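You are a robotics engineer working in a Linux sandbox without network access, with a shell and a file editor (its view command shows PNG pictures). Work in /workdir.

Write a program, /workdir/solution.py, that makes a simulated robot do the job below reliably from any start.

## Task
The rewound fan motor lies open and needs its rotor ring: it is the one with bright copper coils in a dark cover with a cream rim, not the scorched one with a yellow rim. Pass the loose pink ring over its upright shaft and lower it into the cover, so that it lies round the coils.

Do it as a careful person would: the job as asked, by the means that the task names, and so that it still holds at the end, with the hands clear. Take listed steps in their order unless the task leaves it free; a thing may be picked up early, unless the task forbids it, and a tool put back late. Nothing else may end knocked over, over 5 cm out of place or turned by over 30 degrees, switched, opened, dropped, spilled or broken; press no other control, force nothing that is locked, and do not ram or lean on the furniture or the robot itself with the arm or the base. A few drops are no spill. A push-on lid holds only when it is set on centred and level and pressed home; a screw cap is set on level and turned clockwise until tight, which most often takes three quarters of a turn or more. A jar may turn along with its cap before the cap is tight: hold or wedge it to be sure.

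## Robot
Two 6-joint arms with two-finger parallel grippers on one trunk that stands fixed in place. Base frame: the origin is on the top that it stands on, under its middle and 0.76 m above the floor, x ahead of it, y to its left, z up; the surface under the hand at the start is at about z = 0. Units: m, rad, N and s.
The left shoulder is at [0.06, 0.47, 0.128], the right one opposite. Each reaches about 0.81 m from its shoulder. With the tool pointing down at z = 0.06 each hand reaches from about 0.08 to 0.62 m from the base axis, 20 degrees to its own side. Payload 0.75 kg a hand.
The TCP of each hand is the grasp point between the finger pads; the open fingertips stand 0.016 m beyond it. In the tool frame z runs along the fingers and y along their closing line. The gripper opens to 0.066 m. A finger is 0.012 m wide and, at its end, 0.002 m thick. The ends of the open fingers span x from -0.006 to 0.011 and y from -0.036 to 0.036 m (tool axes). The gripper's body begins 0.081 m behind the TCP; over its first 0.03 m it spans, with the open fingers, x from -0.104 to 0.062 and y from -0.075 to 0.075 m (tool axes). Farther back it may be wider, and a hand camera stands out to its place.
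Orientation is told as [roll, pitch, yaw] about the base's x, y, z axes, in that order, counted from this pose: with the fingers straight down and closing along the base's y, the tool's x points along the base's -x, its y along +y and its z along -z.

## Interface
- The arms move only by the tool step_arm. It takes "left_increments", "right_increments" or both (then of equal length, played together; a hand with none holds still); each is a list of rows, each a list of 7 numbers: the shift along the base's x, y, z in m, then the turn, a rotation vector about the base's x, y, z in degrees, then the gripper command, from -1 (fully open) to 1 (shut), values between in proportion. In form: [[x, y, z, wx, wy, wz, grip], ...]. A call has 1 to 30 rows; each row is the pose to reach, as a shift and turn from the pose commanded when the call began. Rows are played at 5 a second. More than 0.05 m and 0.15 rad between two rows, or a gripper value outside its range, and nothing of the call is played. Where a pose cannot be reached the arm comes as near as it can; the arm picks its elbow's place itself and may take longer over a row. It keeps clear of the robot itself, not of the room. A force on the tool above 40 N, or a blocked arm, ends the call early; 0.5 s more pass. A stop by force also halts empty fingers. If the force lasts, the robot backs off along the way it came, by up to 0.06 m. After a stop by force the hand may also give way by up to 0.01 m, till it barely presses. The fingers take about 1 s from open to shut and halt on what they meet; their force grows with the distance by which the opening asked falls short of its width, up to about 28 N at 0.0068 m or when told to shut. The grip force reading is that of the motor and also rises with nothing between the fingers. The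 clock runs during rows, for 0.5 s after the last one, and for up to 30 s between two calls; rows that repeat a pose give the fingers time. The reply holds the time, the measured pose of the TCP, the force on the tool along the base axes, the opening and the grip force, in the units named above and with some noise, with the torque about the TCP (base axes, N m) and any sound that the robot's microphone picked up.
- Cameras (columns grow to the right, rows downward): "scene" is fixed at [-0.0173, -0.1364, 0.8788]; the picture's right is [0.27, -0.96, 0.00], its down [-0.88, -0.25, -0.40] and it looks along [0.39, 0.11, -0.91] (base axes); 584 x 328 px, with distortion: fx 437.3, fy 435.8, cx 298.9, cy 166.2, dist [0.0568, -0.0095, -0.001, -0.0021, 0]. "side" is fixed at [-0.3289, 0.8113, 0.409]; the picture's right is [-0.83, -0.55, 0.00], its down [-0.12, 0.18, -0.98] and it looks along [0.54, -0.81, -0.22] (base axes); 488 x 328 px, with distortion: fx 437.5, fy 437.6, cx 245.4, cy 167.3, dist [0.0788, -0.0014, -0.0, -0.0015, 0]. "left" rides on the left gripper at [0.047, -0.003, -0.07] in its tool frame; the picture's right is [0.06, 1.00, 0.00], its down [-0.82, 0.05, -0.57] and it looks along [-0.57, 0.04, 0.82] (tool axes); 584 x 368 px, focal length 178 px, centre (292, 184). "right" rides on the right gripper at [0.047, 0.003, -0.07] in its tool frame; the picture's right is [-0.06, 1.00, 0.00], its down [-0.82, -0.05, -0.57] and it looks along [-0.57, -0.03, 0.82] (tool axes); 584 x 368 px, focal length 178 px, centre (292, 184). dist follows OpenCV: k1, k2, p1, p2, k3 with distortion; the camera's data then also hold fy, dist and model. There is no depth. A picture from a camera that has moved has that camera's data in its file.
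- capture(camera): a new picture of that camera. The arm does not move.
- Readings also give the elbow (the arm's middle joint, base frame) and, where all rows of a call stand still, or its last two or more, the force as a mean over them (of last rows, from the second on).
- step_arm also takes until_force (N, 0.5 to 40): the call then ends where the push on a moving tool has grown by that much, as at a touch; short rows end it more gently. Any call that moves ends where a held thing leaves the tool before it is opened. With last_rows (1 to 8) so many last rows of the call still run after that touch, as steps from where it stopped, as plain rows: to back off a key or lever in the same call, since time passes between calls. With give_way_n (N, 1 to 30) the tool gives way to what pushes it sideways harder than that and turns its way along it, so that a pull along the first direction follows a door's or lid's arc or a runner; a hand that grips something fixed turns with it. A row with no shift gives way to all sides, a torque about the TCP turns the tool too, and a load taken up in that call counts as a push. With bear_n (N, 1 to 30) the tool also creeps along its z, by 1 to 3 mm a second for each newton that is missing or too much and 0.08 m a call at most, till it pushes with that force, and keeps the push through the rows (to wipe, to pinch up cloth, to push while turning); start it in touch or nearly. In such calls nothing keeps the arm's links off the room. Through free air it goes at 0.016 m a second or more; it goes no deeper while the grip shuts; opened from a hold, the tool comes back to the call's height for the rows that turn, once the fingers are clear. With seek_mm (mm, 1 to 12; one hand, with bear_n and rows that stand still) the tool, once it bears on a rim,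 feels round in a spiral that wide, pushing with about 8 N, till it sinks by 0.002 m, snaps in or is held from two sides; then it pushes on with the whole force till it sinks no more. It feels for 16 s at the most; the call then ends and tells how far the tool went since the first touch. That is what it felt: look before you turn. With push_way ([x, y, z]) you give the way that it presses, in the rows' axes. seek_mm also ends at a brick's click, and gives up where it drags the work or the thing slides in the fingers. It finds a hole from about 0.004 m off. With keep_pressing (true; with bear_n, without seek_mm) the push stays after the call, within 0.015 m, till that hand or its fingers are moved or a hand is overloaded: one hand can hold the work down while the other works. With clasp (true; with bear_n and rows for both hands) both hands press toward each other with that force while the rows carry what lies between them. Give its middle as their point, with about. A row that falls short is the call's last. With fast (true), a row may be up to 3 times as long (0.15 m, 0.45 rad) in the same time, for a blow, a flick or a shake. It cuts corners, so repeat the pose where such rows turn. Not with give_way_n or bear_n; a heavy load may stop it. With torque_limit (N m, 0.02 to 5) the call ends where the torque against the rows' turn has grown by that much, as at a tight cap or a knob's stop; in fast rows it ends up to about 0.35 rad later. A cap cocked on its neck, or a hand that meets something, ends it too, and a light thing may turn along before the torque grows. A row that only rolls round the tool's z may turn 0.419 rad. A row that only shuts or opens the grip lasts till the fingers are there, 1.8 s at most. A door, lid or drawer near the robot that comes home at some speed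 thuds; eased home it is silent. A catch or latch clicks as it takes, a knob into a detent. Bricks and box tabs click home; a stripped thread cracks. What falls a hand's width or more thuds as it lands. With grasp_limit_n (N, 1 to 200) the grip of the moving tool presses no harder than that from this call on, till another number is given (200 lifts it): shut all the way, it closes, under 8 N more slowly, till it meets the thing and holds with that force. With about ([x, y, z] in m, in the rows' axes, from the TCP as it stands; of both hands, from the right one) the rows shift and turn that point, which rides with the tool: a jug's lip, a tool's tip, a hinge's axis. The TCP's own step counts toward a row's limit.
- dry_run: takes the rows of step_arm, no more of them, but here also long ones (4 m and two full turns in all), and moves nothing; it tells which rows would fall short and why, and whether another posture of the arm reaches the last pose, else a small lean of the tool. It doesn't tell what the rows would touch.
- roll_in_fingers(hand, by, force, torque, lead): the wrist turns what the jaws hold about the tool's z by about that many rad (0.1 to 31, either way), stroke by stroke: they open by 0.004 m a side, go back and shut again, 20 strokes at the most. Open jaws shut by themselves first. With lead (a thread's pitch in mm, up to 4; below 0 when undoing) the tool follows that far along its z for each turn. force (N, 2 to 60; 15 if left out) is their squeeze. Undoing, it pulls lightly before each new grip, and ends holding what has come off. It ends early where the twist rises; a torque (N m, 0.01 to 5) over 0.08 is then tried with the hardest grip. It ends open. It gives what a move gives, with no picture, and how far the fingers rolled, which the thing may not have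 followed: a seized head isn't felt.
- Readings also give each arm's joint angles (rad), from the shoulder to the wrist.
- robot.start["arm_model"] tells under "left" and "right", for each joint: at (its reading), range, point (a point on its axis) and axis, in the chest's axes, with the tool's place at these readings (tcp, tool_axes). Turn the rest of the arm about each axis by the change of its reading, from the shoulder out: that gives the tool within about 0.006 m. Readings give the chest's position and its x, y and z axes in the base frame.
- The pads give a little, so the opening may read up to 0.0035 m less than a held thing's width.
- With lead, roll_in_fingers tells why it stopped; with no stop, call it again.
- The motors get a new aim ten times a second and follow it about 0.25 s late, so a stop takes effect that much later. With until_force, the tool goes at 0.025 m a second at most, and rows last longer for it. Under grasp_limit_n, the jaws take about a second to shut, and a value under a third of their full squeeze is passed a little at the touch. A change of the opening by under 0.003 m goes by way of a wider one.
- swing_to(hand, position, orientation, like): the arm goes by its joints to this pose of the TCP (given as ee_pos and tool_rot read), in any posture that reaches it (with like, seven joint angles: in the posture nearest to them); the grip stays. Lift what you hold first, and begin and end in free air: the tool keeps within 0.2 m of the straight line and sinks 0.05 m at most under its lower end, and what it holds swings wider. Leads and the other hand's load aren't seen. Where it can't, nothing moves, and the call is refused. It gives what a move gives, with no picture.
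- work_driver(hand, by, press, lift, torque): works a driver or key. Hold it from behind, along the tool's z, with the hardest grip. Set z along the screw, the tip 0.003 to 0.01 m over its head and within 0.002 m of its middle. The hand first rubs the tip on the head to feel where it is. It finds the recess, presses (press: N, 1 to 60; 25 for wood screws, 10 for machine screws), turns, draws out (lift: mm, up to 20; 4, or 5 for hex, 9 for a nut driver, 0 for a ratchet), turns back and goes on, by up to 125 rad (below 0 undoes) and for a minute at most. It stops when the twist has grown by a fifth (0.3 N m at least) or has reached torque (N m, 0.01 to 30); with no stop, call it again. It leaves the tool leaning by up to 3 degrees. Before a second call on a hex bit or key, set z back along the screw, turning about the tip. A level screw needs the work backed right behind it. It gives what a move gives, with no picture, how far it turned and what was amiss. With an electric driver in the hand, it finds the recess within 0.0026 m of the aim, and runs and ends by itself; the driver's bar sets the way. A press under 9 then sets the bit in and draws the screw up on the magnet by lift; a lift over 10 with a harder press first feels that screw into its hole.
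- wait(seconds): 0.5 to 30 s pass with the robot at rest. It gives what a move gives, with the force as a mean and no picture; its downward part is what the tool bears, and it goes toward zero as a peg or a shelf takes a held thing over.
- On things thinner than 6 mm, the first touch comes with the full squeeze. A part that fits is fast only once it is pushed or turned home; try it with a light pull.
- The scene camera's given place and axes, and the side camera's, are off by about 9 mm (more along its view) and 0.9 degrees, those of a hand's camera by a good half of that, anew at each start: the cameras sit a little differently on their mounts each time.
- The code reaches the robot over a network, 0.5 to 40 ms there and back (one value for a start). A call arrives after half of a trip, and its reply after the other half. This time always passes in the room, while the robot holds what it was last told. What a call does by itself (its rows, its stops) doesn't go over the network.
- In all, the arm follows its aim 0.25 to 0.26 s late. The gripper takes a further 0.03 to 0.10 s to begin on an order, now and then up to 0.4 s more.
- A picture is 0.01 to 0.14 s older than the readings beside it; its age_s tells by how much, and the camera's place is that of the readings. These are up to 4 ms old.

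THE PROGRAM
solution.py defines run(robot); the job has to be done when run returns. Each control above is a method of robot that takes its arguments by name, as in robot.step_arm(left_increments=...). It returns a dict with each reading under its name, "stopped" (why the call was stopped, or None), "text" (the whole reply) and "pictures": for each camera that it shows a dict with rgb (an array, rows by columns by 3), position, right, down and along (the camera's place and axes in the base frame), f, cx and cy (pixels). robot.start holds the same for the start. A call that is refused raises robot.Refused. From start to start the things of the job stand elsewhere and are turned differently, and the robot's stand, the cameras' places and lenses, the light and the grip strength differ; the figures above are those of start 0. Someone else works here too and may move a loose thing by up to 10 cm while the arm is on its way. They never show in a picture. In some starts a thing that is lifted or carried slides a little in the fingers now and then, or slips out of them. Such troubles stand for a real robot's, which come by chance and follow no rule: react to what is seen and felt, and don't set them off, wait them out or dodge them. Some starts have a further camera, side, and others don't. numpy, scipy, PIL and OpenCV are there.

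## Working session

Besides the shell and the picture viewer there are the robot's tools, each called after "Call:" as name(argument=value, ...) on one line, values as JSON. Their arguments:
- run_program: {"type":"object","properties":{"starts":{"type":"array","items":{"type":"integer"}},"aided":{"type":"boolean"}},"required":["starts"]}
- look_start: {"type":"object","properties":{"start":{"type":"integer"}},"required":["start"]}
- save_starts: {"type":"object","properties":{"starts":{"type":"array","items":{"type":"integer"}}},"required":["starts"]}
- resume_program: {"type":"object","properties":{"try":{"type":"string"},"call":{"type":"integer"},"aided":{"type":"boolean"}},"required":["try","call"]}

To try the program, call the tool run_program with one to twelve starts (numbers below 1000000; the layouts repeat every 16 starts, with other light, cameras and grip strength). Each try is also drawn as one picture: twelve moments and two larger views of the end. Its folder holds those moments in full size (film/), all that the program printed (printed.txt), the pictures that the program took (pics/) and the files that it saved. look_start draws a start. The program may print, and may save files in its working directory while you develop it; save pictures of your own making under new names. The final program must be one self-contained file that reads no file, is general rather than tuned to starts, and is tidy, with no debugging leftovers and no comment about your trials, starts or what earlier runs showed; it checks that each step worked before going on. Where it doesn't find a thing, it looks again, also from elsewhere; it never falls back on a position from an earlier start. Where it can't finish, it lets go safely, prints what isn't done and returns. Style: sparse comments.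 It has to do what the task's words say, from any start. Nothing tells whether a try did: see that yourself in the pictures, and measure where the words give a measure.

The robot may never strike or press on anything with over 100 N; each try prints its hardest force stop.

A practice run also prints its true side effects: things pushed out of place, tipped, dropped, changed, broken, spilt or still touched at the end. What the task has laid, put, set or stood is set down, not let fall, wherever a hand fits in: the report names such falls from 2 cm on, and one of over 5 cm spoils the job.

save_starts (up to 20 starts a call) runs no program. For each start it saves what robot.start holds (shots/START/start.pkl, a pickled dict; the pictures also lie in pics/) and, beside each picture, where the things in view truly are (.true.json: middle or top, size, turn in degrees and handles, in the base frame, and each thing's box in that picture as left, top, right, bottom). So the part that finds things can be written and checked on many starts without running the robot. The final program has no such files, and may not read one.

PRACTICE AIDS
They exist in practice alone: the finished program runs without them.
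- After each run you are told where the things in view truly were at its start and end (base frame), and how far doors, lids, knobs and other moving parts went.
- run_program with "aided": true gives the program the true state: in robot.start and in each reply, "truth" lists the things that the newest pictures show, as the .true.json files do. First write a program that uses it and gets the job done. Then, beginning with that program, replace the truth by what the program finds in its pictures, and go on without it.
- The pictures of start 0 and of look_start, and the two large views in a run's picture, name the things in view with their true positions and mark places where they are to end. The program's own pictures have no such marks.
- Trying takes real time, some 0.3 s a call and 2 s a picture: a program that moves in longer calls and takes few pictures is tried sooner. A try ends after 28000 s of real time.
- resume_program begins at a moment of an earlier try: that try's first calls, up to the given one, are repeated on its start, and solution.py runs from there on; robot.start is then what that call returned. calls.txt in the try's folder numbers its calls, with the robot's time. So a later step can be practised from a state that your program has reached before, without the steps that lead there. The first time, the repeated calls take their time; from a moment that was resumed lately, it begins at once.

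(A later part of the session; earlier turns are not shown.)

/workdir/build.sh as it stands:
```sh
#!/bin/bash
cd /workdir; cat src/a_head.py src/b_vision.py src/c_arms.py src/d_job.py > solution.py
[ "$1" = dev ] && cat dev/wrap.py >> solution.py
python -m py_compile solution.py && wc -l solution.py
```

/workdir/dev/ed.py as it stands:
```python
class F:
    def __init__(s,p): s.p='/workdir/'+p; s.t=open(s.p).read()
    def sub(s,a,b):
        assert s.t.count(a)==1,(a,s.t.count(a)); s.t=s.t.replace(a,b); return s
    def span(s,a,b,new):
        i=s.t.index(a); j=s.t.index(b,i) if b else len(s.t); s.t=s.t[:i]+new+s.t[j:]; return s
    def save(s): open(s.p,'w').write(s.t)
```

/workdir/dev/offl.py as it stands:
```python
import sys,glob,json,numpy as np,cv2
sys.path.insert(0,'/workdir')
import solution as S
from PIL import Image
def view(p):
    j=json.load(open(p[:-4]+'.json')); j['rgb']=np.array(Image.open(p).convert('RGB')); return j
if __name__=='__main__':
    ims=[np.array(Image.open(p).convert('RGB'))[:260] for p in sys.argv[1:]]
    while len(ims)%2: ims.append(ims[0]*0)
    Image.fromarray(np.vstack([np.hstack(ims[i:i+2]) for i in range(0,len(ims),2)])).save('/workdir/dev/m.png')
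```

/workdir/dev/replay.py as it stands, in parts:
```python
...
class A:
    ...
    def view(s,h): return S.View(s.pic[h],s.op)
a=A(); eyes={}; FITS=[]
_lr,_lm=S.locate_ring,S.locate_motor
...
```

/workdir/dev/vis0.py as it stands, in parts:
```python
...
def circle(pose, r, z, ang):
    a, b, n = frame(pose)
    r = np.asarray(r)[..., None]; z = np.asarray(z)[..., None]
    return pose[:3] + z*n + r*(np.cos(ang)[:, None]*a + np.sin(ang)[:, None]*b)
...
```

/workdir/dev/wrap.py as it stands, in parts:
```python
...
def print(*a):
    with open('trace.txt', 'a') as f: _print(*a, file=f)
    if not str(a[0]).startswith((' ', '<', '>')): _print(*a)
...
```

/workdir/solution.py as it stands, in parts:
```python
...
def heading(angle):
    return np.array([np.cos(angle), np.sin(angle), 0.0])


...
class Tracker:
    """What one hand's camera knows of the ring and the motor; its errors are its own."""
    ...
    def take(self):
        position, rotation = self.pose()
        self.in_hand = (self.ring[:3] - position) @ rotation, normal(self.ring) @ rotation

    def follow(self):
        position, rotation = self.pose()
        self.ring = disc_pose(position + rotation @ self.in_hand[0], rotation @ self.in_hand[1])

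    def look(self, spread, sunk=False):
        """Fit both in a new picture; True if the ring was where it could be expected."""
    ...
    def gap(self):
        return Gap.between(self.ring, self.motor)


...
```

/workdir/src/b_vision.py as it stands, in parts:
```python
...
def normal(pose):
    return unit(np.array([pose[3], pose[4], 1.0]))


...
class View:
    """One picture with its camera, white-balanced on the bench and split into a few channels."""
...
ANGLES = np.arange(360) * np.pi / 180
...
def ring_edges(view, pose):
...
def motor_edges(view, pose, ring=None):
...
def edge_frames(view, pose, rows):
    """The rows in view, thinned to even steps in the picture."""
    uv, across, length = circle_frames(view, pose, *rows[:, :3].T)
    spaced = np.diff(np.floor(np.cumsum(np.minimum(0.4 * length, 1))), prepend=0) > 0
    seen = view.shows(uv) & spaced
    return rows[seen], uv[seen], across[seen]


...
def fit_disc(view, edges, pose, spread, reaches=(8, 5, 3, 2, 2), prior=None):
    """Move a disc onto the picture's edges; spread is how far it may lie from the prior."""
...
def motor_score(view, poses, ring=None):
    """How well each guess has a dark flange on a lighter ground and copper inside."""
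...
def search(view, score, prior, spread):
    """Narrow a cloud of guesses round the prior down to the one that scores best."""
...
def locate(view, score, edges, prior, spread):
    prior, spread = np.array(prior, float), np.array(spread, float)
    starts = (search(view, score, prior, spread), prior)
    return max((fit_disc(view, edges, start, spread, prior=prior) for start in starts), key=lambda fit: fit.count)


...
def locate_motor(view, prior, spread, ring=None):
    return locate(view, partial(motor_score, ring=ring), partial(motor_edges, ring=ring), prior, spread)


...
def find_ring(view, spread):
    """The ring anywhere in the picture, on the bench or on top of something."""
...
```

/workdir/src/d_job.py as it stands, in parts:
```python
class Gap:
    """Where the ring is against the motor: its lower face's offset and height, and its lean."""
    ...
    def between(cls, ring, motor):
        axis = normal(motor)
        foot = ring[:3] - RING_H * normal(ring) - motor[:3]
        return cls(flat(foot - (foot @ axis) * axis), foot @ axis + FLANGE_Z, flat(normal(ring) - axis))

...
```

```bash
cd /workdir; export OMP_NUM_THREADS=1; cat >> dev/replay.py <<'EOF'
    if len(sys.argv)>6 and held:
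        v=a.view(h); f=_lm(v,e.motor,S.LOOSE,e.ring); g=S.Gap.between(e.ring,f.pose)
        print('        wide m%.2f/%d'%(f.support,f.count),f.pose[:3]*1e3,np.degrees(f.pose[3:]),'off',g.offset[:2]*1e3,'h%.1f'%(g.height*1e3))
        if n in map(int,sys.argv[6:]):
            im=cv2.resize(a.pic[h]['rgb'][:260],None,fx=2,fy=2,interpolation=cv2.INTER_CUBIC)
            for pose,col,edges in ((e.motor,(0,255,0),S.motor_edges(v,e.motor,e.ring)),(f.pose,(0,200,255),S.motor_edges(v,f.pose,e.ring)),(e.ring,(255,255,0),S.ring_edges(v,e.ring))):
                for u in S.edge_frames(v,pose,edges)[1]: cv2.circle(im,(int(2*u[0]+1),int(2*u[1]+1)),1,col,-1)
            IMS=globals().setdefault('IMS',[]); IMS.append(im[:,100:900] if h=='left' else im[:,368:1168])
if len(sys.argv)>6:
    from PIL import Image
    while len(IMS)%2: IMS.append(IMS[0]*0)
    Image.fromarray(np.vstack([np.hstack(IMS[i:i+2]) for i in range(0,len(IMS),2)])).save('/workdir/dev/m.png')
EOF
python dev/replay.py runs/034_start2907 37 84 0.34 0.02 62 63 66 78 | tail -32 | cut -c1-150
```

```text
58 l z197 off [ -78.7 -109.5] h176.2 lean [-3.   2.1] motor [340.  20.  36.] [0. 0.] ring [260.1 -88.6 200.7] r0.64/233 m0.94/60 m0.29/19 m0.28/26 m0.
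        wide m0.94/60 [366.2   5.5  38.2] [-1.  -0.2] off [-102.5  -94.6] h176.0
59 r z208 off [ -66.5 -106.9] h180.1 lean [5.1 2.1] motor [326.6  30.   42.2] [ 0.  -0.4] ring [262.4 -77.2 209.9] r0.58/251 m0.80/107
        wide m0.79/107 [326.6  28.8  43.5] [-0.1 -0.1] off [ -66.1 -106.5] h178.2
62 l z202 off [-7.5  5.8] h178.8 lean [ 1.6 -3.9] motor [354.7  24.1  29.7] [-6.6 -3. ] ring [328.7  19.5 195. ] r0.49/234 m0.92/164
        wide m0.91/163 [354.6  24.   29.6] [-6.8 -3. ] off [-7.   5.8] h178.9
63 r z195 off [-12.7 -11.1] h188.1 lean [ 0.7 -9.8] motor [337.1  22.5  26.9] [2.3 5.9] ring [331.7  25.4 204.2] r0.61/218 m0.61/124
        wide m0.86/181 [337.2  22.9  36.6] [ 1.5 -0.7] off [-10.7   5.7] h178.9
66 l z138 off [-5.2 31.9] h120.0 lean [-1.1  0.5] motor [348.1   7.2  20.7] [-5.  -6.7] ring [333.1  26.8 131.3] r0.51/247 m0.70/117
        wide m0.69/115 [348.3   7.9  22.1] [-4.2 -7.4] off [-6.6 32.1] h118.3
67 r z130 off [-1.4 12.1] h114.5 lean [ 0.5 -2. ] motor [339.   21.4  36.5] [ 1.  -0.8] ring [339.6  31.3 139.6] r0.58/209 m0.78/180
        wide m0.85/195 [339.1  21.4  36.2] [ 1.  -1.1] off [-1.5 12.6] h114.7
70 l z94 off [-2.5 10.6] h78.9 lean [-0.8  0.2] motor [342.9   4.   21.3] [-4.9 -5.4] ring [334.3   8.4  88.9] r0.44/209 m0.64/109
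        wide m0.66/112 [342.3   3.7  20.9] [-5.4 -5.2] off [-1.5 10.8] h79.3
71 r z88 off [ 3.9 -5.7] h72.5 lean [ 1.  -0.7] motor [338.7  21.1  36.2] [ 0.8 -1.3] ring [343.9  13.7  96.9] r0.43/155 m0.75/147
        wide m0.68/133 [338.8  21.2  36. ] [ 0.9 -1.4] off [ 3.8 -5.7] h72.7
73 l z81 off [-2.5  3.7] h68.4 lean [0.8 1.2] motor [341.9   3.1  21.4] [-5.  -4.8] ring [334.8   2.6  78. ] r0.45/216 m0.55/101
        wide m0.59/110 [342.    3.1  21.3] [-5.1 -4.7] off [-2.6  3.6] h68.5
74 r z80 off [  5.5 -12.8] h61.6 lean [1.6 0.7] motor [338.8  21.   36.8] [ 0.6 -1.2] ring [345.5   7.5  86.6] r0.43/163 m0.74/73
        wide m0.69/67 [338.6  20.9  37.6] [ 0.3 -0.7] off [  5.8 -12.9] h60.6
77 l z72 off [-0.7 -1.1] h58.7 lean [0.4 1.3] motor [341.9   3.1  21.4] [-5.  -4.8] ring [337.3  -1.4  68.2] r0.49/233 m0.51/104
        wide m0.49/101 [341.4   3.   18.3] [-4.1 -2.6] off [-0.3 -1.8] h61.7
78 r z69 off [  8.7 -15.9] h51.4 lean [0.9 0.1] motor [338.8  21.   36.8] [ 0.6 -1.2] ring [348.3   4.3  76.3] r0.35/133 m0.37/45
        wide m0.60/24 [338.5  20.5  38. ] [ 0.8 -0.8] off [  9.  -15.6] h50.1
79 r z69 off [  8.7 -16.2] h50.9 lean [0.9 0.2] motor [338.8  21.   36.8] [ 0.6 -1.2] ring [348.4   4.1  75.8] r0.35/132 m0.28/33
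        wide m0.30/40 [338.   22.7  19.5] [4.7 1.9] off [  7.1 -19.2] h67.8
82 l z71 off [ 1.9 -2.6] h56.8 lean [-0.9  0. ] motor [341.9   3.1  21.4] [-5.  -4.8] ring [339.5  -3.2  66.2] r0.43/206 m0.51/97
        wide m0.52/97 [341.5   3.1  19.3] [-5.9 -3. ] off [ 2.8 -3.1] h58.7
83 r z67 off [ 12.3 -18.4] h51.0 lean [-0.6  0.2] motor [338.8  21.   36.8] [ 0.6 -1.2] ring [351.3   1.9  75.7] r0.38/141 m0.43/26
        wide m0.24/34 [340.3  23.5  10.6] [2.9 2.6] off [  9.  -23.1] h76.2
84 r z66 off [ 12.4 -18.6] h50.9 lean [-0.5  0.3] motor [338.8  21.   36.8] [ 0.6 -1.2] ring [351.4   1.7  75.6] r0.38/139 m0.46/26
        wide m0.29/41 [340.2  23.7  10.6] [3.6 2.5] off [  8.6 -23.4] h76.2
```

View /workdir/dev/m.png

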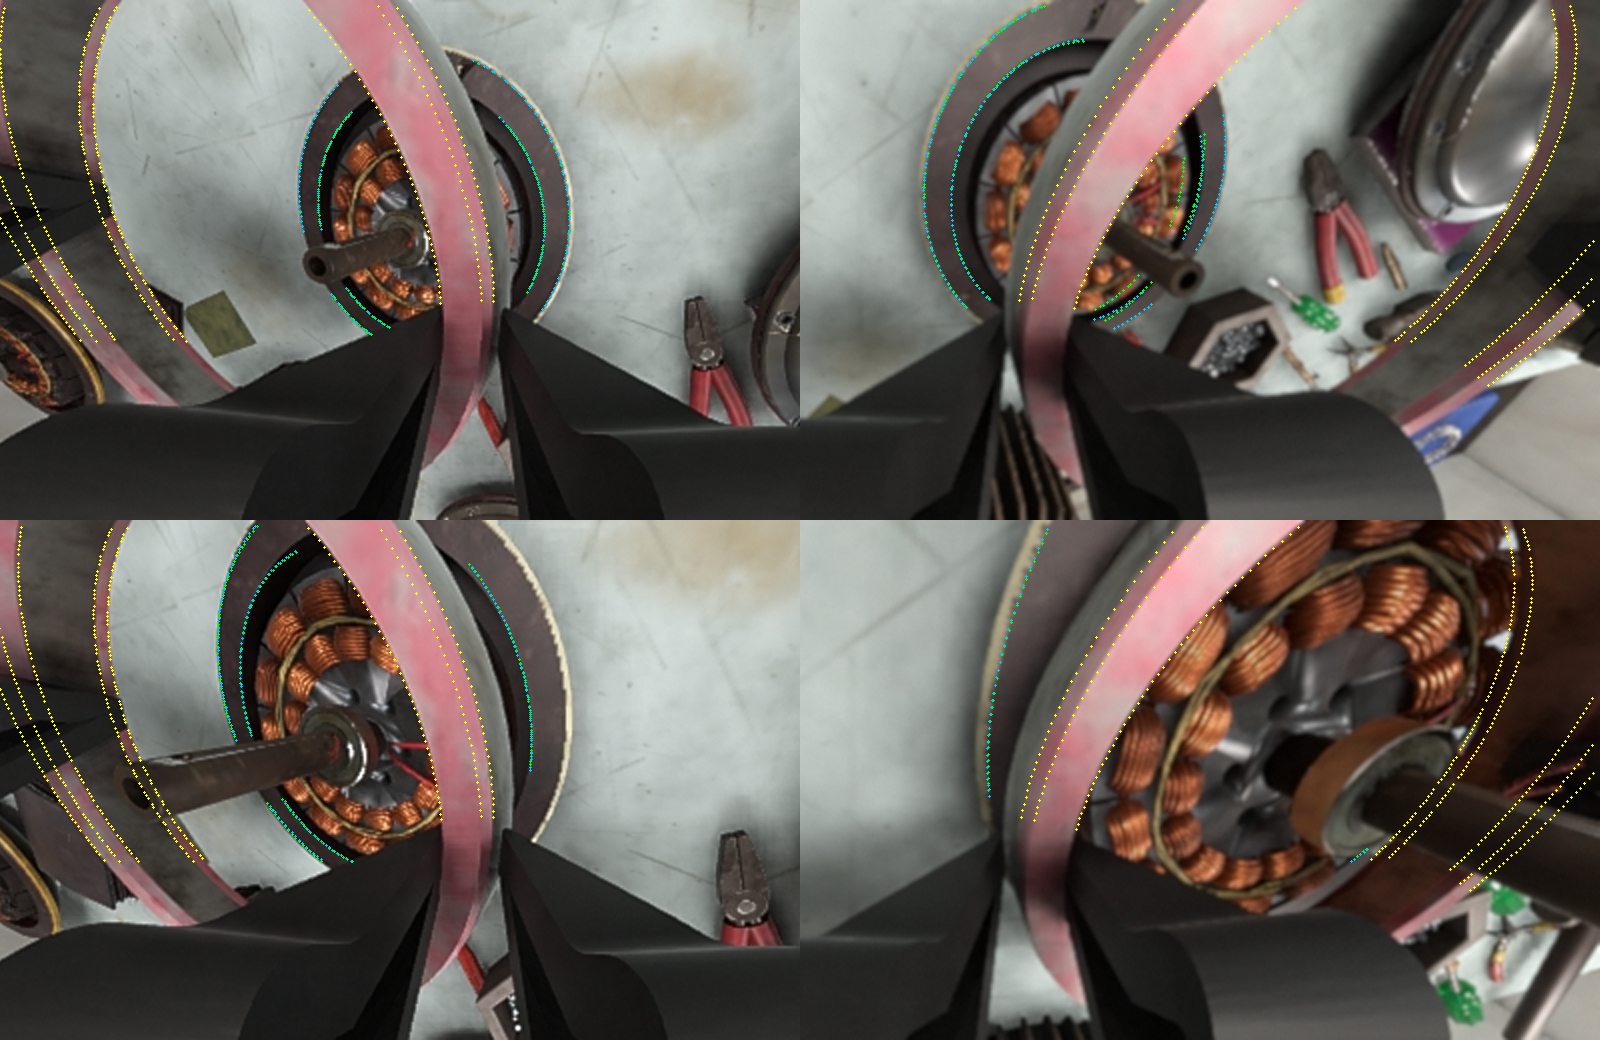

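```bash
cd /workdir; export OMP_NUM_THREADS=1; cat > /tmp/t.py <<'EOF'
import sys; sys.argv=['x','runs/034_start2907','37','66','0.34','0.02']
exec(open('/workdir/dev/replay.py').read())
from functools import partial
e=eyes['left']; v=a.view('left'); prior=np.array([.3547,.0241,.0297,-.115,-.052])
rng=np.random.default_rng(1); out=[]
for k in range(40):
    st=prior+rng.normal(size=5)*[.012,.012,.008,.04,.04]
    f=S.fit_disc(v,partial(S.motor_edges,ring=e.ring),st,S.LOOSE,prior=prior)
    out.append((f.count,f.support,f.pose,S.motor_score(v,f.pose[None],e.ring)[0]))
for c,s,p,sc in sorted(out,key=lambda o:-o[0])[:14]: print(c,'%.2f'%s,p[:3]*1e3,np.degrees(p[3:]),'score %.3f'%sc)
for sp in (S.LOOSE,np.array([.009,.009,.006,.02,.02])):
    b=S.search(v,partial(S.motor_score,ring=e.ring),prior,sp); print('search',b[:3]*1e3,np.degrees(b[3:]),S.motor_score(v,b[None],e.ring))
EOF
python /tmp/t.py | tail -16
```

```text
202 0.92 [342.2  21.5  28.3] [-6.8 -3.5] score 0.482
199 0.90 [342.2  21.5  28.2] [-6.8 -3.5] score 0.482
199 0.91 [342.2  21.5  28.3] [-6.8 -3.5] score 0.482
198 0.90 [342.2  21.5  28.2] [-6.8 -3.5] score 0.482
197 0.90 [342.2  21.5  28.2] [-6.8 -3.5] score 0.482
197 0.90 [342.2  21.5  28.2] [-6.8 -3.5] score 0.482
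196 0.89 [342.2  21.5  28.3] [-6.8 -3.5] score 0.482
128 0.57 [340.7  21.4  34. ] [-0.1  0.7] score 0.337
123 0.59 [343.7  22.3  24.9] [-12.3  -8.5] score 0.452
117 0.56 [343.9  22.2  24.6] [-12.6  -8.1] score 0.462
115 0.69 [347.8   7.4  21.5] [-4.9 -7.2] score 0.532
115 0.55 [344.1  22.1  24. ] [-13.1  -7.7] score 0.471
114 0.69 [348.7   7.4  20.7] [-4.6 -6.6] score 0.531
110 0.67 [349.9   7.3  19.4] [-4.4 -5.7] score 0.537
search [354.    5.2  12.1] [-2.3 -3.2] [0.5]
search [347.1   9.6  22.3] [-5.9 -4.1] [0.5]
```

```bash
cd /workdir; export OMP_NUM_THREADS=1; cp solution.py dev/sol_v1.py; cat > /tmp/e.py <<'EOF'
import sys; sys.path.insert(0,'dev')
from ed import F
f=F('src/b_vision.py')
f.sub("""    return locate(view, partial(motor_score, ring=ring), partial(motor_edges, ring=ring), prior, spread)
""","""    edges = partial(motor_edges, ring=ring)
    fit = locate(view, partial(motor_score, ring=ring), edges, prior, spread)
    # The flange's two edges look alike, so a middling fit may have taken one for the other.
    for angle in ANGLES[::45]:
        if fit.support < 0.8:
            other = fit_disc(view, edges, np.add(prior, [*(0.01 * heading(angle)), 0, 0]), spread, prior=prior)
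            if other.support > max(fit.support, 0.7) and other.count > fit.count:
                fit = other
    return fit
""")
f.save()
EOF
python /tmp/e.py; ./build.sh; cat > dev/replay2.py <<'EOF'
import sys,glob,json,re,time,importlib.util,numpy as np
from PIL import Image
def load(p):
    sp=importlib.util.spec_from_file_location('m',p); m=importlib.util.module_from_spec(sp); sp.loader.exec_module(m); return m
def view(p):
    j=json.load(open(p[:-4]+'.json')); j['rgb']=np.array(Image.open(p).convert('RGB')); return j
CT={'left':(np.array([0.047,-0.003,-0.07]),np.array([[0.06,1,0],[-0.82,0.05,-0.57],[-0.57,0.04,0.82]])),
    'right':(np.array([0.047,0.003,-0.07]),np.array([[-0.06,1,0],[-0.82,-0.05,-0.57],[-0.57,-0.03,0.82]]))}
MY={0:(.34,.02),1:(.34,.07),2:(.29,.02),3:(.34,.12),4:(.34,.02),5:(.34,.02),6:(.34,.12),7:(.34,.02),8:(.34,.17),9:(.29,.07),10:(.34,.12),11:(.34,.02),12:(.29,.02),13:(.34,.07),14:(.34,.07),15:(.34,.07)}
def replay(S,run):
    class A:
        pic={}; op=0.011
        def rotation(s,h):
            j=s.pic[h]; R=np.array([j['right'],j['down'],j['along']]).T@CT[h][1]; u,_,v=np.linalg.svd(R); return u@v
        def position(s,h): return np.array(s.pic[h]['position'])-s.rotation(h)@CT[h][0]
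        def view(s,h): return S.View(s.pic[h],s.op)
    a=A(); eyes={}; cnt={}; out=[]; began=False; prev=None; low=False
    motor=np.array([*MY[int(run.split('start')[1])%16],0.036,0,0])
    for p in sorted(glob.glob(run+'/pics/*.png')):
        n,h=p.split('/')[-1][:-4].split('_'); n=int(n)
        if n==0 or h not in CT: continue
        began|=h=='left'
        if not began or h==prev: continue
        prev=h; a.pic[h]=view(p); cnt[h]=cnt.get(h,0)+1; held=cnt[h]>3; a.op=0.011 if held else 0.044
        z=a.position(h)[2]
        if low and z>0.14: break
        if h not in eyes: eyes[h]=S.Tracker(a,h,S.find_ring(a.view(h),S.LOOSE),motor)
        e=eyes[h]
        if held: e.follow()
        ok=(e.look(S.HELD) or e.look(S.SWUNG)) if held else e.look(S.LOOSE if cnt[h]==1 else S.NEAR); e.take()
        if h=='right' and e.gap().distance<0.04:
            l=eyes['left']; low|=z<0.09
            out.append('%d:%.1f%s'%(e.gap().height*1e3,np.linalg.norm(e.gap().offset-l.gap().offset)*1e3,''.join(c for c,x in (('L',l),('R',e)) if not x.motor_seen)))
    return out
mods=[load(p) for p in sys.argv[1].split(',')]
for run in sys.argv[2:]:
    for S in mods:
        t=time.time(); o=replay(S,run); print(run.split('start')[1],'%2.0fs'%(time.time()-t),' '.join(o),flush=True)
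EOF
timeout 570 python dev/replay2.py dev/sol_v1.py,solution.py runs/034_start2907 runs/034_start2614 runs/033_start2307 runs/034_start2401 runs/034_start2514 runs/034_start2711
```

```text
936 solution.py
2907 35s 188:17.7 114:20.1 72:17.6 61:18.3 51:17.5LR 50:19.0LR 48:19.6LR 46:20.2LR 39:21.2LR
2907 46s 179:2.6 114:4.1 72:0.5 61:2.9 51:3.5R 50:4.8R 48:4.7R 46:4.5R 39:6.0R
2614 40s 178:2.0 105:2.5 73:0.8 62:1.2 53:1.0 51:0.9 49:1.0 40:1.2R 40:1.4R 40:1.1R
2614 43s 178:2.0 105:2.5 73:0.8 62:1.2 53:1.0 51:1.0 49:1.0 40:1.1R 40:1.4R 40:1.1R
2307 32s 179:2.4 103:1.3 63:0.9 54:1.2 54:0.7 56:0.7 53:0.9 47:1.1LR 29:4.5LR
2307 37s 179:2.4 103:1.3 63:0.9 54:1.3 54:0.7 55:0.8 53:0.8 47:1.1LR 29:4.5LR
2401 36s 171:1.0 171:1.4 112:0.9 75:0.8 59:1.0 53:0.7 33:2.1LR
2401 42s 171:1.0 171:1.5 112:0.8 75:0.8 59:1.1 53:0.8 33:2.1LR
2514 42s 169:1.4 108:1.2 80:4.7 59:0.9 54:0.8 37:1.1LR
2514 53s 169:1.4 108:1.2 80:4.7 59:0.8 54:0.8 37:1.1LR
2711 47s 177:3.2 106:1.9 85:1.3 63:1.2 53:1.5 49:1.3 48:0.8L 46:1.0LR 34:1.4LR
2711 70s 177:3.2 106:1.9 85:1.3 63:1.3 53:1.6 49:1.0 48:0.6L 47:0.8LR 34:1.1LR
```

Call:
run_program(starts=[4011,4102,4200,4307,4401,4514,4612,4709])

```text
start 4011: the program ran to its end; ended at 126 s after 78 calls; force stops 0; side effects: none; picture: runs/035_start4011/film.png
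truly, at the start (base frame, m): old fan rotor ring middle [0.35, -0.199, 0.012], turned -179.0 degrees; rewound fan bottom cover middle [0.34, 0.02, 0.018], turned 90.0 degrees; rewound fan stator middle [0.34, 0.02, 0.077], turned 90.0 degrees; grey fan top cover middle [0.308, 0.322, 0.073], turned 130.0 degrees; grey fan stator middle [0.308, 0.322, 0.093], turned 130.0 degrees; hexagonal pot middle [0.493, 0.165, 0.02], turned 96.0 degrees; combination pliers handle middle [0.419, 0.258, 0.007], turned to 0.0 degrees (shut 0.0, open 32.0); plastic tub middle [0.35, -0.41, 0.043], turned 90.0 degrees; grey fan bottom cover middle [0.308, 0.322, 0.034], turned 130.0 degrees; combination pliers middle [0.401, 0.264, 0.007], turned -144.0 degrees; thin screwdriver middle [0.471, 0.076, 0.006], turned -143.0 degrees; slot insulating paper middle [0.5, -0.212, 0.0]; short screwdriver middle [0.474, 0.252, 0.01], turned -128.0 degrees; leather wallet middle [0.528, -0.312, 0.014], turned 76.0 degrees; notebook middle [0.34, 0.359, 0.008], turned 50.0 degrees; pin punch middle [0.46, 0.35, 0.004], turned -137.0 degrees
truly, at the end (base frame, m): old fan rotor ring middle [0.34, 0.02, 0.032], turned 166.0 degrees; rewound fan bottom cover middle [0.341, 0.019, 0.018], turned 89.0 degrees; grey fan top cover middle [0.308, 0.322, 0.073], turned 130.0 degrees; grey fan stator middle [0.308, 0.322, 0.093], turned 130.0 degrees; grey fan bottom cover middle [0.308, 0.322, 0.034], turned 130.0 degrees; plastic tub middle [0.35, -0.41, 0.043], turned 90.0 degrees; notebook middle [0.34, 0.359, 0.008], turned 50.0 degrees; combination pliers middle [0.401, 0.264, 0.007], turned -144.0 degrees; combination pliers handle middle [0.419, 0.258, 0.007], turned to 0.0 degrees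 (shut 0.0, open 32.0); steel scale pan middle [0.41, 0.496, 0.056], turned 90.0 degrees; tare key middle [0.254, 0.558, 0.021], slid to -0.0 (shut 0.0, open 0.002); wire scale middle [0.343, 0.525, 0.017], turned 70.0 degrees; pin punch middle [0.46, 0.35, 0.004], turned -137.0 degrees; short screwdriver middle [0.474, 0.252, 0.01], turned -128.0 degrees; old capacitor middle [0.478, 0.44, 0.01], turned 62.0 degrees; leather wallet middle [0.528, -0.312, 0.014], turned 76.0 degrees
truly, parts that move: combination pliers handle turns from 0 (shut) to 32 (open) degrees: 0 at the start, 0 to 0 on the way, 0 at the end; tare key slides from 0 (shut) to 2 (open) mm: -0 at the start, -0 to -0 on the way, -0 at the end
Done: the ring lies in the cover, round the coils.

start 4102: the program ran to its end; ended at 137 s after 77 calls; force stops 0; side effects: none; picture: runs/035_start4102/film.png
truly, at the start (base frame, m): old fan rotor ring middle [0.288, -0.103, 0.012], turned -76.0 degrees; rewound fan bottom cover middle [0.34, 0.12, 0.018], turned 90.0 degrees; rewound fan stator middle [0.34, 0.12, 0.077], turned 90.0 degrees; slot insulating paper middle [0.5, -0.112, 0.0]; finned motor housing middle [0.592, 0.015, 0.067], turned 90.0 degrees; plastic tub middle [0.35, -0.31, 0.043], turned 90.0 degrees; leather wallet middle [0.528, -0.212, 0.014], turned 76.0 degrees; grey fan top cover middle [0.308, 0.422, 0.073], turned 130.0 degrees; grey fan stator middle [0.308, 0.422, 0.093], turned 130.0 degrees; grey fan bottom cover middle [0.308, 0.422, 0.034], turned 130.0 degrees; hexagonal pot middle [0.493, 0.265, 0.02], turned 96.0 degrees; combination pliers handle middle [0.42, 0.357, 0.007], turned to 0.0 degrees (shut 0.0, open 32.0); thin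 screwdriver middle [0.471, 0.176, 0.006], turned -143.0 degrees; combination pliers middle [0.401, 0.364, 0.007], turned -144.0 degrees; short screwdriver middle [0.474, 0.352, 0.01], turned -128.0 degrees; notebook middle [0.34, 0.459, 0.008], turned 50.0 degrees
truly, at the end (base frame, m): old fan rotor ring middle [0.339, 0.122, 0.032], turned -87.0 degrees; rewound fan bottom cover middle [0.34, 0.12, 0.018], turned 90.0 degrees; grey fan top cover middle [0.308, 0.422, 0.073], turned 130.0 degrees; grey fan stator middle [0.308, 0.422, 0.093], turned 130.0 degrees; plastic tub middle [0.35, -0.31, 0.043], turned 90.0 degrees; grey fan bottom cover middle [0.308, 0.422, 0.034], turned 130.0 degrees; notebook middle [0.34, 0.459, 0.008], turned 50.0 degrees; combination pliers middle [0.401, 0.364, 0.007], turned -144.0 degrees; combination pliers handle middle [0.42, 0.357, 0.007], turned to 0.0 degrees (shut 0.0, open 32.0); rewound fan stator middle [0.34, 0.12, 0.077], turned 90.0 degrees; hexagonal pot middle [0.493, 0.265, 0.02], turned 96.0 degrees; short screwdriver middle [0.474, 0.352, 0.01], turned -128.0 degrees; pin punch middle [0.46, 0.45, 0.004], turned -137.0 degrees; thin screwdriver middle [0.471, 0.176, 0.006], turned -143.0 degrees; parts tray middle [0.43, -0.55, 0.013], turned 90.0 degrees; steel scale pan middle [0.41, 0.596, 0.056], turned 90.0 degrees
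truly, parts that move: combination pliers handle turns from 0 (shut) to 32 (open) degrees: 0 at the start, 0 to 0 on the way, 0 at the end
Done: the ring lies in the cover, round the coils.

start 4200: the program ran to its end; ended at 114 s after 74 calls; force stops 0; side effects: none; picture: runs/035_start4200/film.png
truly, at the start (base frame, m): old fan rotor ring middle [0.266, -0.108, 0.012], turned 178.0 degrees; rewound fan bottom cover middle [0.34, 0.17, 0.018], turned 90.0 degrees; rewound fan stator middle [0.34, 0.17, 0.077], turned 90.0 degrees; slot insulating paper middle [0.5, -0.062, 0.0]; plastic tub middle [0.35, -0.26, 0.043], turned 90.0 degrees; grey fan top cover middle [0.308, 0.472, 0.073], turned 130.0 degrees; leather wallet middle [0.528, -0.162, 0.014], turned 76.0 degrees; finned motor housing middle [0.592, 0.065, 0.067], turned 90.0 degrees; grey fan stator middle [0.308, 0.472, 0.093], turned 130.0 degrees; hexagonal pot middle [0.493, 0.315, 0.02], turned 96.0 degrees; thin screwdriver middle [0.471, 0.226, 0.006], turned -143.0 degrees; combination pliers handle middle [0.419, 0.408, 0.007], turned to 0.0 degrees (shut 0.0, open 32.0); grey fan bottom cover middle [0.308, 0.472, 0.034], turned 130.0 degrees; combination pliers middle [0.401, 0.414, 0.007], turned -144.0 degrees; short screwdriver middle [0.474, 0.402, 0.01], turned -128.0 degrees; notebook middle [0.34, 0.509, 0.008], turned 50.0 degrees
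truly, at the end (base frame, m): old fan rotor ring middle [0.34, 0.172, 0.032], turned 140.0 degrees; rewound fan bottom cover middle [0.34, 0.17, 0.018], turned 90.0 degrees; grey fan top cover middle [0.308, 0.472, 0.073], turned 130.0 degrees; plastic tub middle [0.35, -0.26, 0.043], turned 90.0 degrees; grey fan stator middle [0.308, 0.472, 0.093], turned 130.0 degrees; grey fan bottom cover middle [0.308, 0.472, 0.034], turned 130.0 degrees; rewound fan stator middle [0.34, 0.17, 0.078], turned 90.0 degrees; combination pliers middle [0.401, 0.414, 0.007], turned -144.0 degrees; combination pliers handle middle [0.419, 0.408, 0.007], turned to 0.0 degrees (shut 0.0, open 32.0); notebook middle [0.34, 0.509, 0.008], turned 50.0 degrees; hexagonal pot middle [0.493, 0.315, 0.02], turned 96.0 degrees; oil can middle [0.255, -0.64, 0.093], turned 110.0 degrees; thin screwdriver middle [0.471, 0.226, 0.006], turned -143.0 degrees; parts tray middle [0.43, -0.5, 0.013], turned 90.0 degrees; short screwdriver middle [0.474, 0.402, 0.01], turned -128.0 degrees; pin punch middle [0.46, 0.5, 0.004], turned -137.0 degrees
truly, parts that move: combination pliers handle turns from 0 (shut) to 32 (open) degrees: 0 at the start, 0 to 0 on the way, 0 at the end
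Done: the ring lies in the cover, round the coils.

start 4307: the program ran to its end; ended at 145 s after 98 calls; force stops 0; side effects: none; picture: runs/035_start4307/film.png
truly, at the start (base frame, m): old fan rotor ring middle [0.225, -0.119, 0.012], turned 81.0 degrees; rewound fan bottom cover middle [0.34, 0.12, 0.018], turned 90.0 degrees; rewound fan stator middle [0.34, 0.12, 0.077], turned 90.0 degrees; hexagonal pot middle [0.493, 0.265, 0.02], turned 96.0 degrees; thin screwdriver middle [0.471, 0.176, 0.006], turned -143.0 degrees; grey fan top cover middle [0.308, 0.422, 0.073], turned 130.0 degrees; combination pliers handle middle [0.419, 0.358, 0.007], turned to 0.0 degrees (shut 0.0, open 32.0); combination pliers middle [0.401, 0.364, 0.007], turned -144.0 degrees; grey fan stator middle [0.308, 0.422, 0.093], turned 130.0 degrees; grey fan bottom cover middle [0.308, 0.422, 0.034], turned 130.0 degrees; slot insulating paper middle [0.5, -0.112, 0.0]; short screwdriver middle [0.474, 0.352, 0.01], turned -128.0 degrees; plastic tub middle [0.35, -0.31, 0.043], turned 90.0 degrees; finned motor housing middle [0.592, 0.015, 0.067], turned 90.0 degrees; leather wallet middle [0.528, -0.212, 0.014], turned 76.0 degrees; notebook middle [0.34, 0.459, 0.008], turned 50.0 degrees
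truly, at the end (base frame, m): old fan rotor ring middle [0.339, 0.119, 0.032], turned 59.0 degrees; rewound fan bottom cover middle [0.341, 0.118, 0.018], turned 90.0 degrees; grey fan top cover middle [0.308, 0.422, 0.073], turned 130.0 degrees; grey fan stator middle [0.308, 0.422, 0.093], turned 130.0 degrees; plastic tub middle [0.35, -0.31, 0.043], turned 90.0 degrees; grey fan bottom cover middle [0.308, 0.422, 0.034], turned 130.0 degrees; notebook middle [0.34, 0.459, 0.008], turned 50.0 degrees; combination pliers middle [0.401, 0.364, 0.007], turned -144.0 degrees; combination pliers handle middle [0.419, 0.358, 0.007], turned to 0.0 degrees (shut 0.0, open 32.0); rewound fan stator middle [0.341, 0.118, 0.078], turned 90.0 degrees; hexagonal pot middle [0.493, 0.265, 0.02], turned 96.0 degrees; short screwdriver middle [0.474, 0.352, 0.01], turned -128.0 degrees; thin screwdriver middle [0.471, 0.176, 0.006], turned -143.0 degrees; parts tray middle [0.43, -0.55, 0.013], turned 90.0 degrees; leather wallet middle [0.528, -0.212, 0.014], turned 76.0 degrees; oil can middle [0.255, -0.69, 0.093], turned 110.0 degrees
truly, parts that move: combination pliers handle turns from 0 (shut) to 32 (open) degrees: 0 at the start, 0 to 0 on the way, 0 at the end
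Done: the ring lies in the cover, round the coils.

start 4401: the program ran to its end; ended at 141 s after 90 calls; force stops 0; side effects: none; picture: runs/035_start4401/film.png
truly, at the start (base frame, m): old fan rotor ring middle [0.311, -0.136, 0.012], turned -7.0 degrees; rewound fan bottom cover middle [0.34, 0.07, 0.018], turned 90.0 degrees; rewound fan stator middle [0.34, 0.07, 0.077], turned 90.0 degrees; slot insulating paper middle [0.5, -0.162, 0.0]; plastic tub middle [0.35, -0.36, 0.043], turned 90.0 degrees; grey fan top cover middle [0.308, 0.372, 0.073], turned 130.0 degrees; finned motor housing middle [0.592, -0.035, 0.067], turned 90.0 degrees; leather wallet middle [0.528, -0.262, 0.014], turned 76.0 degrees; grey fan stator middle [0.308, 0.372, 0.093], turned 130.0 degrees; grey fan bottom cover middle [0.308, 0.372, 0.034], turned 130.0 degrees; hexagonal pot middle [0.493, 0.215, 0.02], turned 96.0 degrees; combination pliers handle middle [0.42, 0.307, 0.007], turned to 0.0 degrees (shut 0.0, open 32.0); combination pliers middle [0.401, 0.314, 0.007], turned -144.0 degrees; thin screwdriver middle [0.471, 0.126, 0.006], turned -143.0 degrees; short screwdriver middle [0.474, 0.302, 0.01], turned -128.0 degrees; notebook middle [0.34, 0.409, 0.008], turned 50.0 degrees
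truly, at the end (base frame, m): old fan rotor ring middle [0.339, 0.069, 0.032], turned -32.0 degrees; rewound fan bottom cover middle [0.34, 0.069, 0.018], turned 90.0 degrees; grey fan top cover middle [0.308, 0.372, 0.073], turned 130.0 degrees; grey fan stator middle [0.308, 0.372, 0.093], turned 130.0 degrees; grey fan bottom cover middle [0.308, 0.372, 0.034], turned 130.0 degrees; plastic tub middle [0.35, -0.36, 0.043], turned 90.0 degrees; notebook middle [0.34, 0.409, 0.008], turned 50.0 degrees; combination pliers middle [0.401, 0.314, 0.007], turned -144.0 degrees; combination pliers handle middle [0.42, 0.307, 0.007], turned to 0.0 degrees (shut 0.0, open 32.0); pin punch middle [0.46, 0.4, 0.004], turned -137.0 degrees; steel scale pan middle [0.41, 0.546, 0.056], turned 90.0 degrees; short screwdriver middle [0.474, 0.302, 0.01], turned -128.0 degrees; rewound fan stator middle [0.34, 0.069, 0.078], turned 90.0 degrees; wire scale middle [0.344, 0.575, 0.017], turned 70.0 degrees; hexagonal pot middle [0.493, 0.215, 0.02], turned 96.0 degrees; old capacitor middle [0.478, 0.49, 0.01], turned 62.0 degrees
truly, parts that move: combination pliers handle turns from 0 (shut) to 32 (open) degrees: 0 at the start, 0 to 0 on the way, 0 at the end; tare key slides from 0 (shut) to 2 (open) mm: -0 at the start, -0 to -0 on the way, -0 at the end
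Done: the ring lies in the cover, round the coils.

start 4514: the program ran to its end; ended at 132 s after 79 calls; force stops 0; side effects: none; picture: runs/035_start4514/film.png
truly, at the start (base frame, m): old fan rotor ring middle [0.296, -0.187, 0.012], turned 80.0 degrees; rewound fan bottom cover middle [0.29, 0.02, 0.018], turned 90.0 degrees; rewound fan stator middle [0.29, 0.02, 0.077], turned 90.0 degrees; thin screwdriver middle [0.421, 0.076, 0.006], turned -143.0 degrees; hexagonal pot middle [0.443, 0.165, 0.02], turned 96.0 degrees; combination pliers handle middle [0.369, 0.258, 0.007], turned to 0.0 degrees (shut 0.0, open 32.0); combination pliers middle [0.351, 0.264, 0.007], turned -144.0 degrees; grey fan top cover middle [0.258, 0.322, 0.073], turned 130.0 degrees; slot insulating paper middle [0.45, -0.212, 0.0]; short screwdriver middle [0.424, 0.252, 0.01], turned -128.0 degrees; grey fan stator middle [0.258, 0.322, 0.093], turned 130.0 degrees; finned motor housing middle [0.542, -0.085, 0.067], turned 90.0 degrees; plastic tub middle [0.3, -0.41, 0.043], turned 90.0 degrees; grey fan bottom cover middle [0.258, 0.322, 0.034], turned 130.0 degrees; old fan top cover middle [0.603, 0.168, 0.057], turned 90.0 degrees; leather wallet middle [0.478, -0.312, 0.014], turned 76.0 degrees
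truly, at the end (base frame, m): old fan rotor ring middle [0.291, 0.02, 0.032], turned 48.0 degrees; rewound fan bottom cover middle [0.291, 0.019, 0.018], turned 90.0 degrees; grey fan top cover middle [0.258, 0.322, 0.073], turned 130.0 degrees; grey fan stator middle [0.258, 0.322, 0.093], turned 130.0 degrees; grey fan bottom cover middle [0.258, 0.322, 0.034], turned 130.0 degrees; plastic tub middle [0.3, -0.41, 0.043], turned 90.0 degrees; notebook middle [0.29, 0.359, 0.008], turned 50.0 degrees; combination pliers middle [0.351, 0.264, 0.007], turned -144.0 degrees; combination pliers handle middle [0.369, 0.258, 0.007], turned to 0.0 degrees (shut 0.0, open 32.0); steel scale pan middle [0.36, 0.496, 0.056], turned 90.0 degrees; pin punch middle [0.41, 0.35, 0.004], turned -137.0 degrees; wire scale middle [0.293, 0.525, 0.017], turned 70.0 degrees; short screwdriver middle [0.424, 0.252, 0.01], turned -128.0 degrees; leather wallet middle [0.478, -0.312, 0.014], turned 76.0 degrees; slot insulating paper middle [0.45, -0.212, 0.0]; hexagonal pot middle [0.443, 0.165, 0.02], turned 96.0 degrees
truly, parts that move: combination pliers handle turns from 0 (shut) to 32 (open) degrees: 0 at the start, 0 to 0 on the way, 0 at the end
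Done: the ring lies in the cover, round the coils.

start 4612: the program ran to its end; ended at 130 s after 79 calls; force stops 0; side effects: none; picture: runs/035_start4612/film.png
truly, at the start (base frame, m): old fan rotor ring middle [0.268, -0.238, 0.012], turned -165.0 degrees; rewound fan bottom cover middle [0.34, 0.02, 0.018], turned 90.0 degrees; rewound fan stator middle [0.34, 0.02, 0.077], turned 90.0 degrees; thin screwdriver middle [0.471, 0.076, 0.006], turned -143.0 degrees; hexagonal pot middle [0.493, 0.165, 0.02], turned 96.0 degrees; combination pliers handle middle [0.42, 0.257, 0.007], turned to 0.0 degrees (shut 0.0, open 32.0); grey fan top cover middle [0.308, 0.322, 0.073], turned 130.0 degrees; combination pliers middle [0.401, 0.264, 0.007], turned -144.0 degrees; grey fan stator middle [0.308, 0.322, 0.093], turned 130.0 degrees; finned motor housing middle [0.592, -0.085, 0.067], turned 90.0 degrees; grey fan bottom cover middle [0.308, 0.322, 0.034], turned 130.0 degrees; short screwdriver middle [0.474, 0.252, 0.01], turned -128.0 degrees; plastic tub middle [0.35, -0.41, 0.043], turned 90.0 degrees; old fan top cover middle [0.653, 0.168, 0.057], turned 90.0 degrees; notebook middle [0.34, 0.359, 0.008], turned 50.0 degrees; old fan stator middle [0.653, 0.168, 0.077], turned 90.0 degrees
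truly, at the end (base frame, m): old fan rotor ring middle [0.339, 0.02, 0.032], turned 171.0 degrees; rewound fan bottom cover middle [0.34, 0.02, 0.018], turned 90.0 degrees; grey fan top cover middle [0.308, 0.322, 0.073], turned 130.0 degrees; grey fan stator middle [0.308, 0.322, 0.093], turned 130.0 degrees; grey fan bottom cover middle [0.308, 0.322, 0.034], turned 130.0 degrees; plastic tub middle [0.35, -0.41, 0.043], turned 90.0 degrees; notebook middle [0.34, 0.359, 0.008], turned 50.0 degrees; combination pliers middle [0.401, 0.264, 0.007], turned -144.0 degrees; combination pliers handle middle [0.42, 0.257, 0.007], turned to 0.0 degrees (shut 0.0, open 32.0); steel scale pan middle [0.41, 0.496, 0.056], turned 90.0 degrees; wire scale middle [0.344, 0.525, 0.017], turned 70.0 degrees; pin punch middle [0.46, 0.35, 0.004], turned -137.0 degrees; short screwdriver middle [0.474, 0.252, 0.01], turned -128.0 degrees; old capacitor middle [0.478, 0.44, 0.01], turned 62.0 degrees; leather wallet middle [0.528, -0.312, 0.014], turned 76.0 degrees; hexagonal pot middle [0.493, 0.165, 0.02], turned 96.0 degrees
truly, parts that move: combination pliers handle turns from 0 (shut) to 32 (open) degrees: 0 at the start, 0 to 0 on the way, 0 at the end
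Done: the ring lies in the cover, round the coils.

start 4709: the program ran to its end; ended at 118 s after 74 calls; force stops 0; side effects: none; picture: runs/035_start4709/film.png
truly, at the start (base frame, m): old fan rotor ring middle [0.297, -0.24, 0.012], turned -17.0 degrees; rewound fan bottom cover middle [0.34, 0.02, 0.018], turned 90.0 degrees; rewound fan stator middle [0.34, 0.02, 0.077], turned 90.0 degrees; grey fan top cover middle [0.308, 0.322, 0.073], turned 130.0 degrees; thin screwdriver middle [0.471, 0.076, 0.006], turned -143.0 degrees; grey fan stator middle [0.308, 0.322, 0.093], turned 130.0 degrees; hexagonal pot middle [0.493, 0.165, 0.02], turned 96.0 degrees; plastic tub middle [0.35, -0.41, 0.043], turned 90.0 degrees; grey fan bottom cover middle [0.308, 0.322, 0.034], turned 130.0 degrees; combination pliers handle middle [0.42, 0.257, 0.007], turned to 0.0 degrees (shut 0.0, open 32.0); combination pliers middle [0.401, 0.264, 0.007], turned -144.0 degrees; finned motor housing middle [0.592, -0.085, 0.067], turned 90.0 degrees; slot insulating paper middle [0.5, -0.212, 0.0]; short screwdriver middle [0.474, 0.252, 0.01], turned -128.0 degrees; notebook middle [0.34, 0.359, 0.008], turned 50.0 degrees; leather wallet middle [0.528, -0.312, 0.014], turned 76.0 degrees
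truly, at the end (base frame, m): old fan rotor ring middle [0.341, 0.02, 0.032], turned -33.0 degrees; rewound fan bottom cover middle [0.341, 0.021, 0.018], turned 90.0 degrees; grey fan top cover middle [0.308, 0.322, 0.073], turned 130.0 degrees; grey fan stator middle [0.308, 0.322, 0.093], turned 130.0 degrees; grey fan bottom cover middle [0.308, 0.322, 0.034], turned 130.0 degrees; plastic tub middle [0.35, -0.41, 0.043], turned 90.0 degrees; notebook middle [0.34, 0.359, 0.008], turned 50.0 degrees; combination pliers middle [0.401, 0.264, 0.007], turned -144.0 degrees; combination pliers handle middle [0.42, 0.257, 0.007], turned to 0.0 degrees (shut 0.0, open 32.0); steel scale pan middle [0.41, 0.496, 0.056], turned 90.0 degrees; tare key middle [0.254, 0.558, 0.021], slid to -0.0 (shut 0.0, open 0.002); wire scale middle [0.344, 0.525, 0.017], turned 70.0 degrees; pin punch middle [0.46, 0.35, 0.004], turned -137.0 degrees; short screwdriver middle [0.474, 0.252, 0.01], turned -128.0 degrees; old capacitor middle [0.478, 0.44, 0.01], turned 62.0 degrees; leather wallet middle [0.528, -0.312, 0.014], turned 76.0 degrees
truly, parts that move: combination pliers handle turns from 0 (shut) to 32 (open) degrees: 0 at the start, 0 to 0 on the way, 0 at the end; tare key slides from 0 (shut) to 2 (open) mm: -0 at the start, -0 to -0 on the way, -0 at the end
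Done: the ring lies in the cover, round the coils.
```

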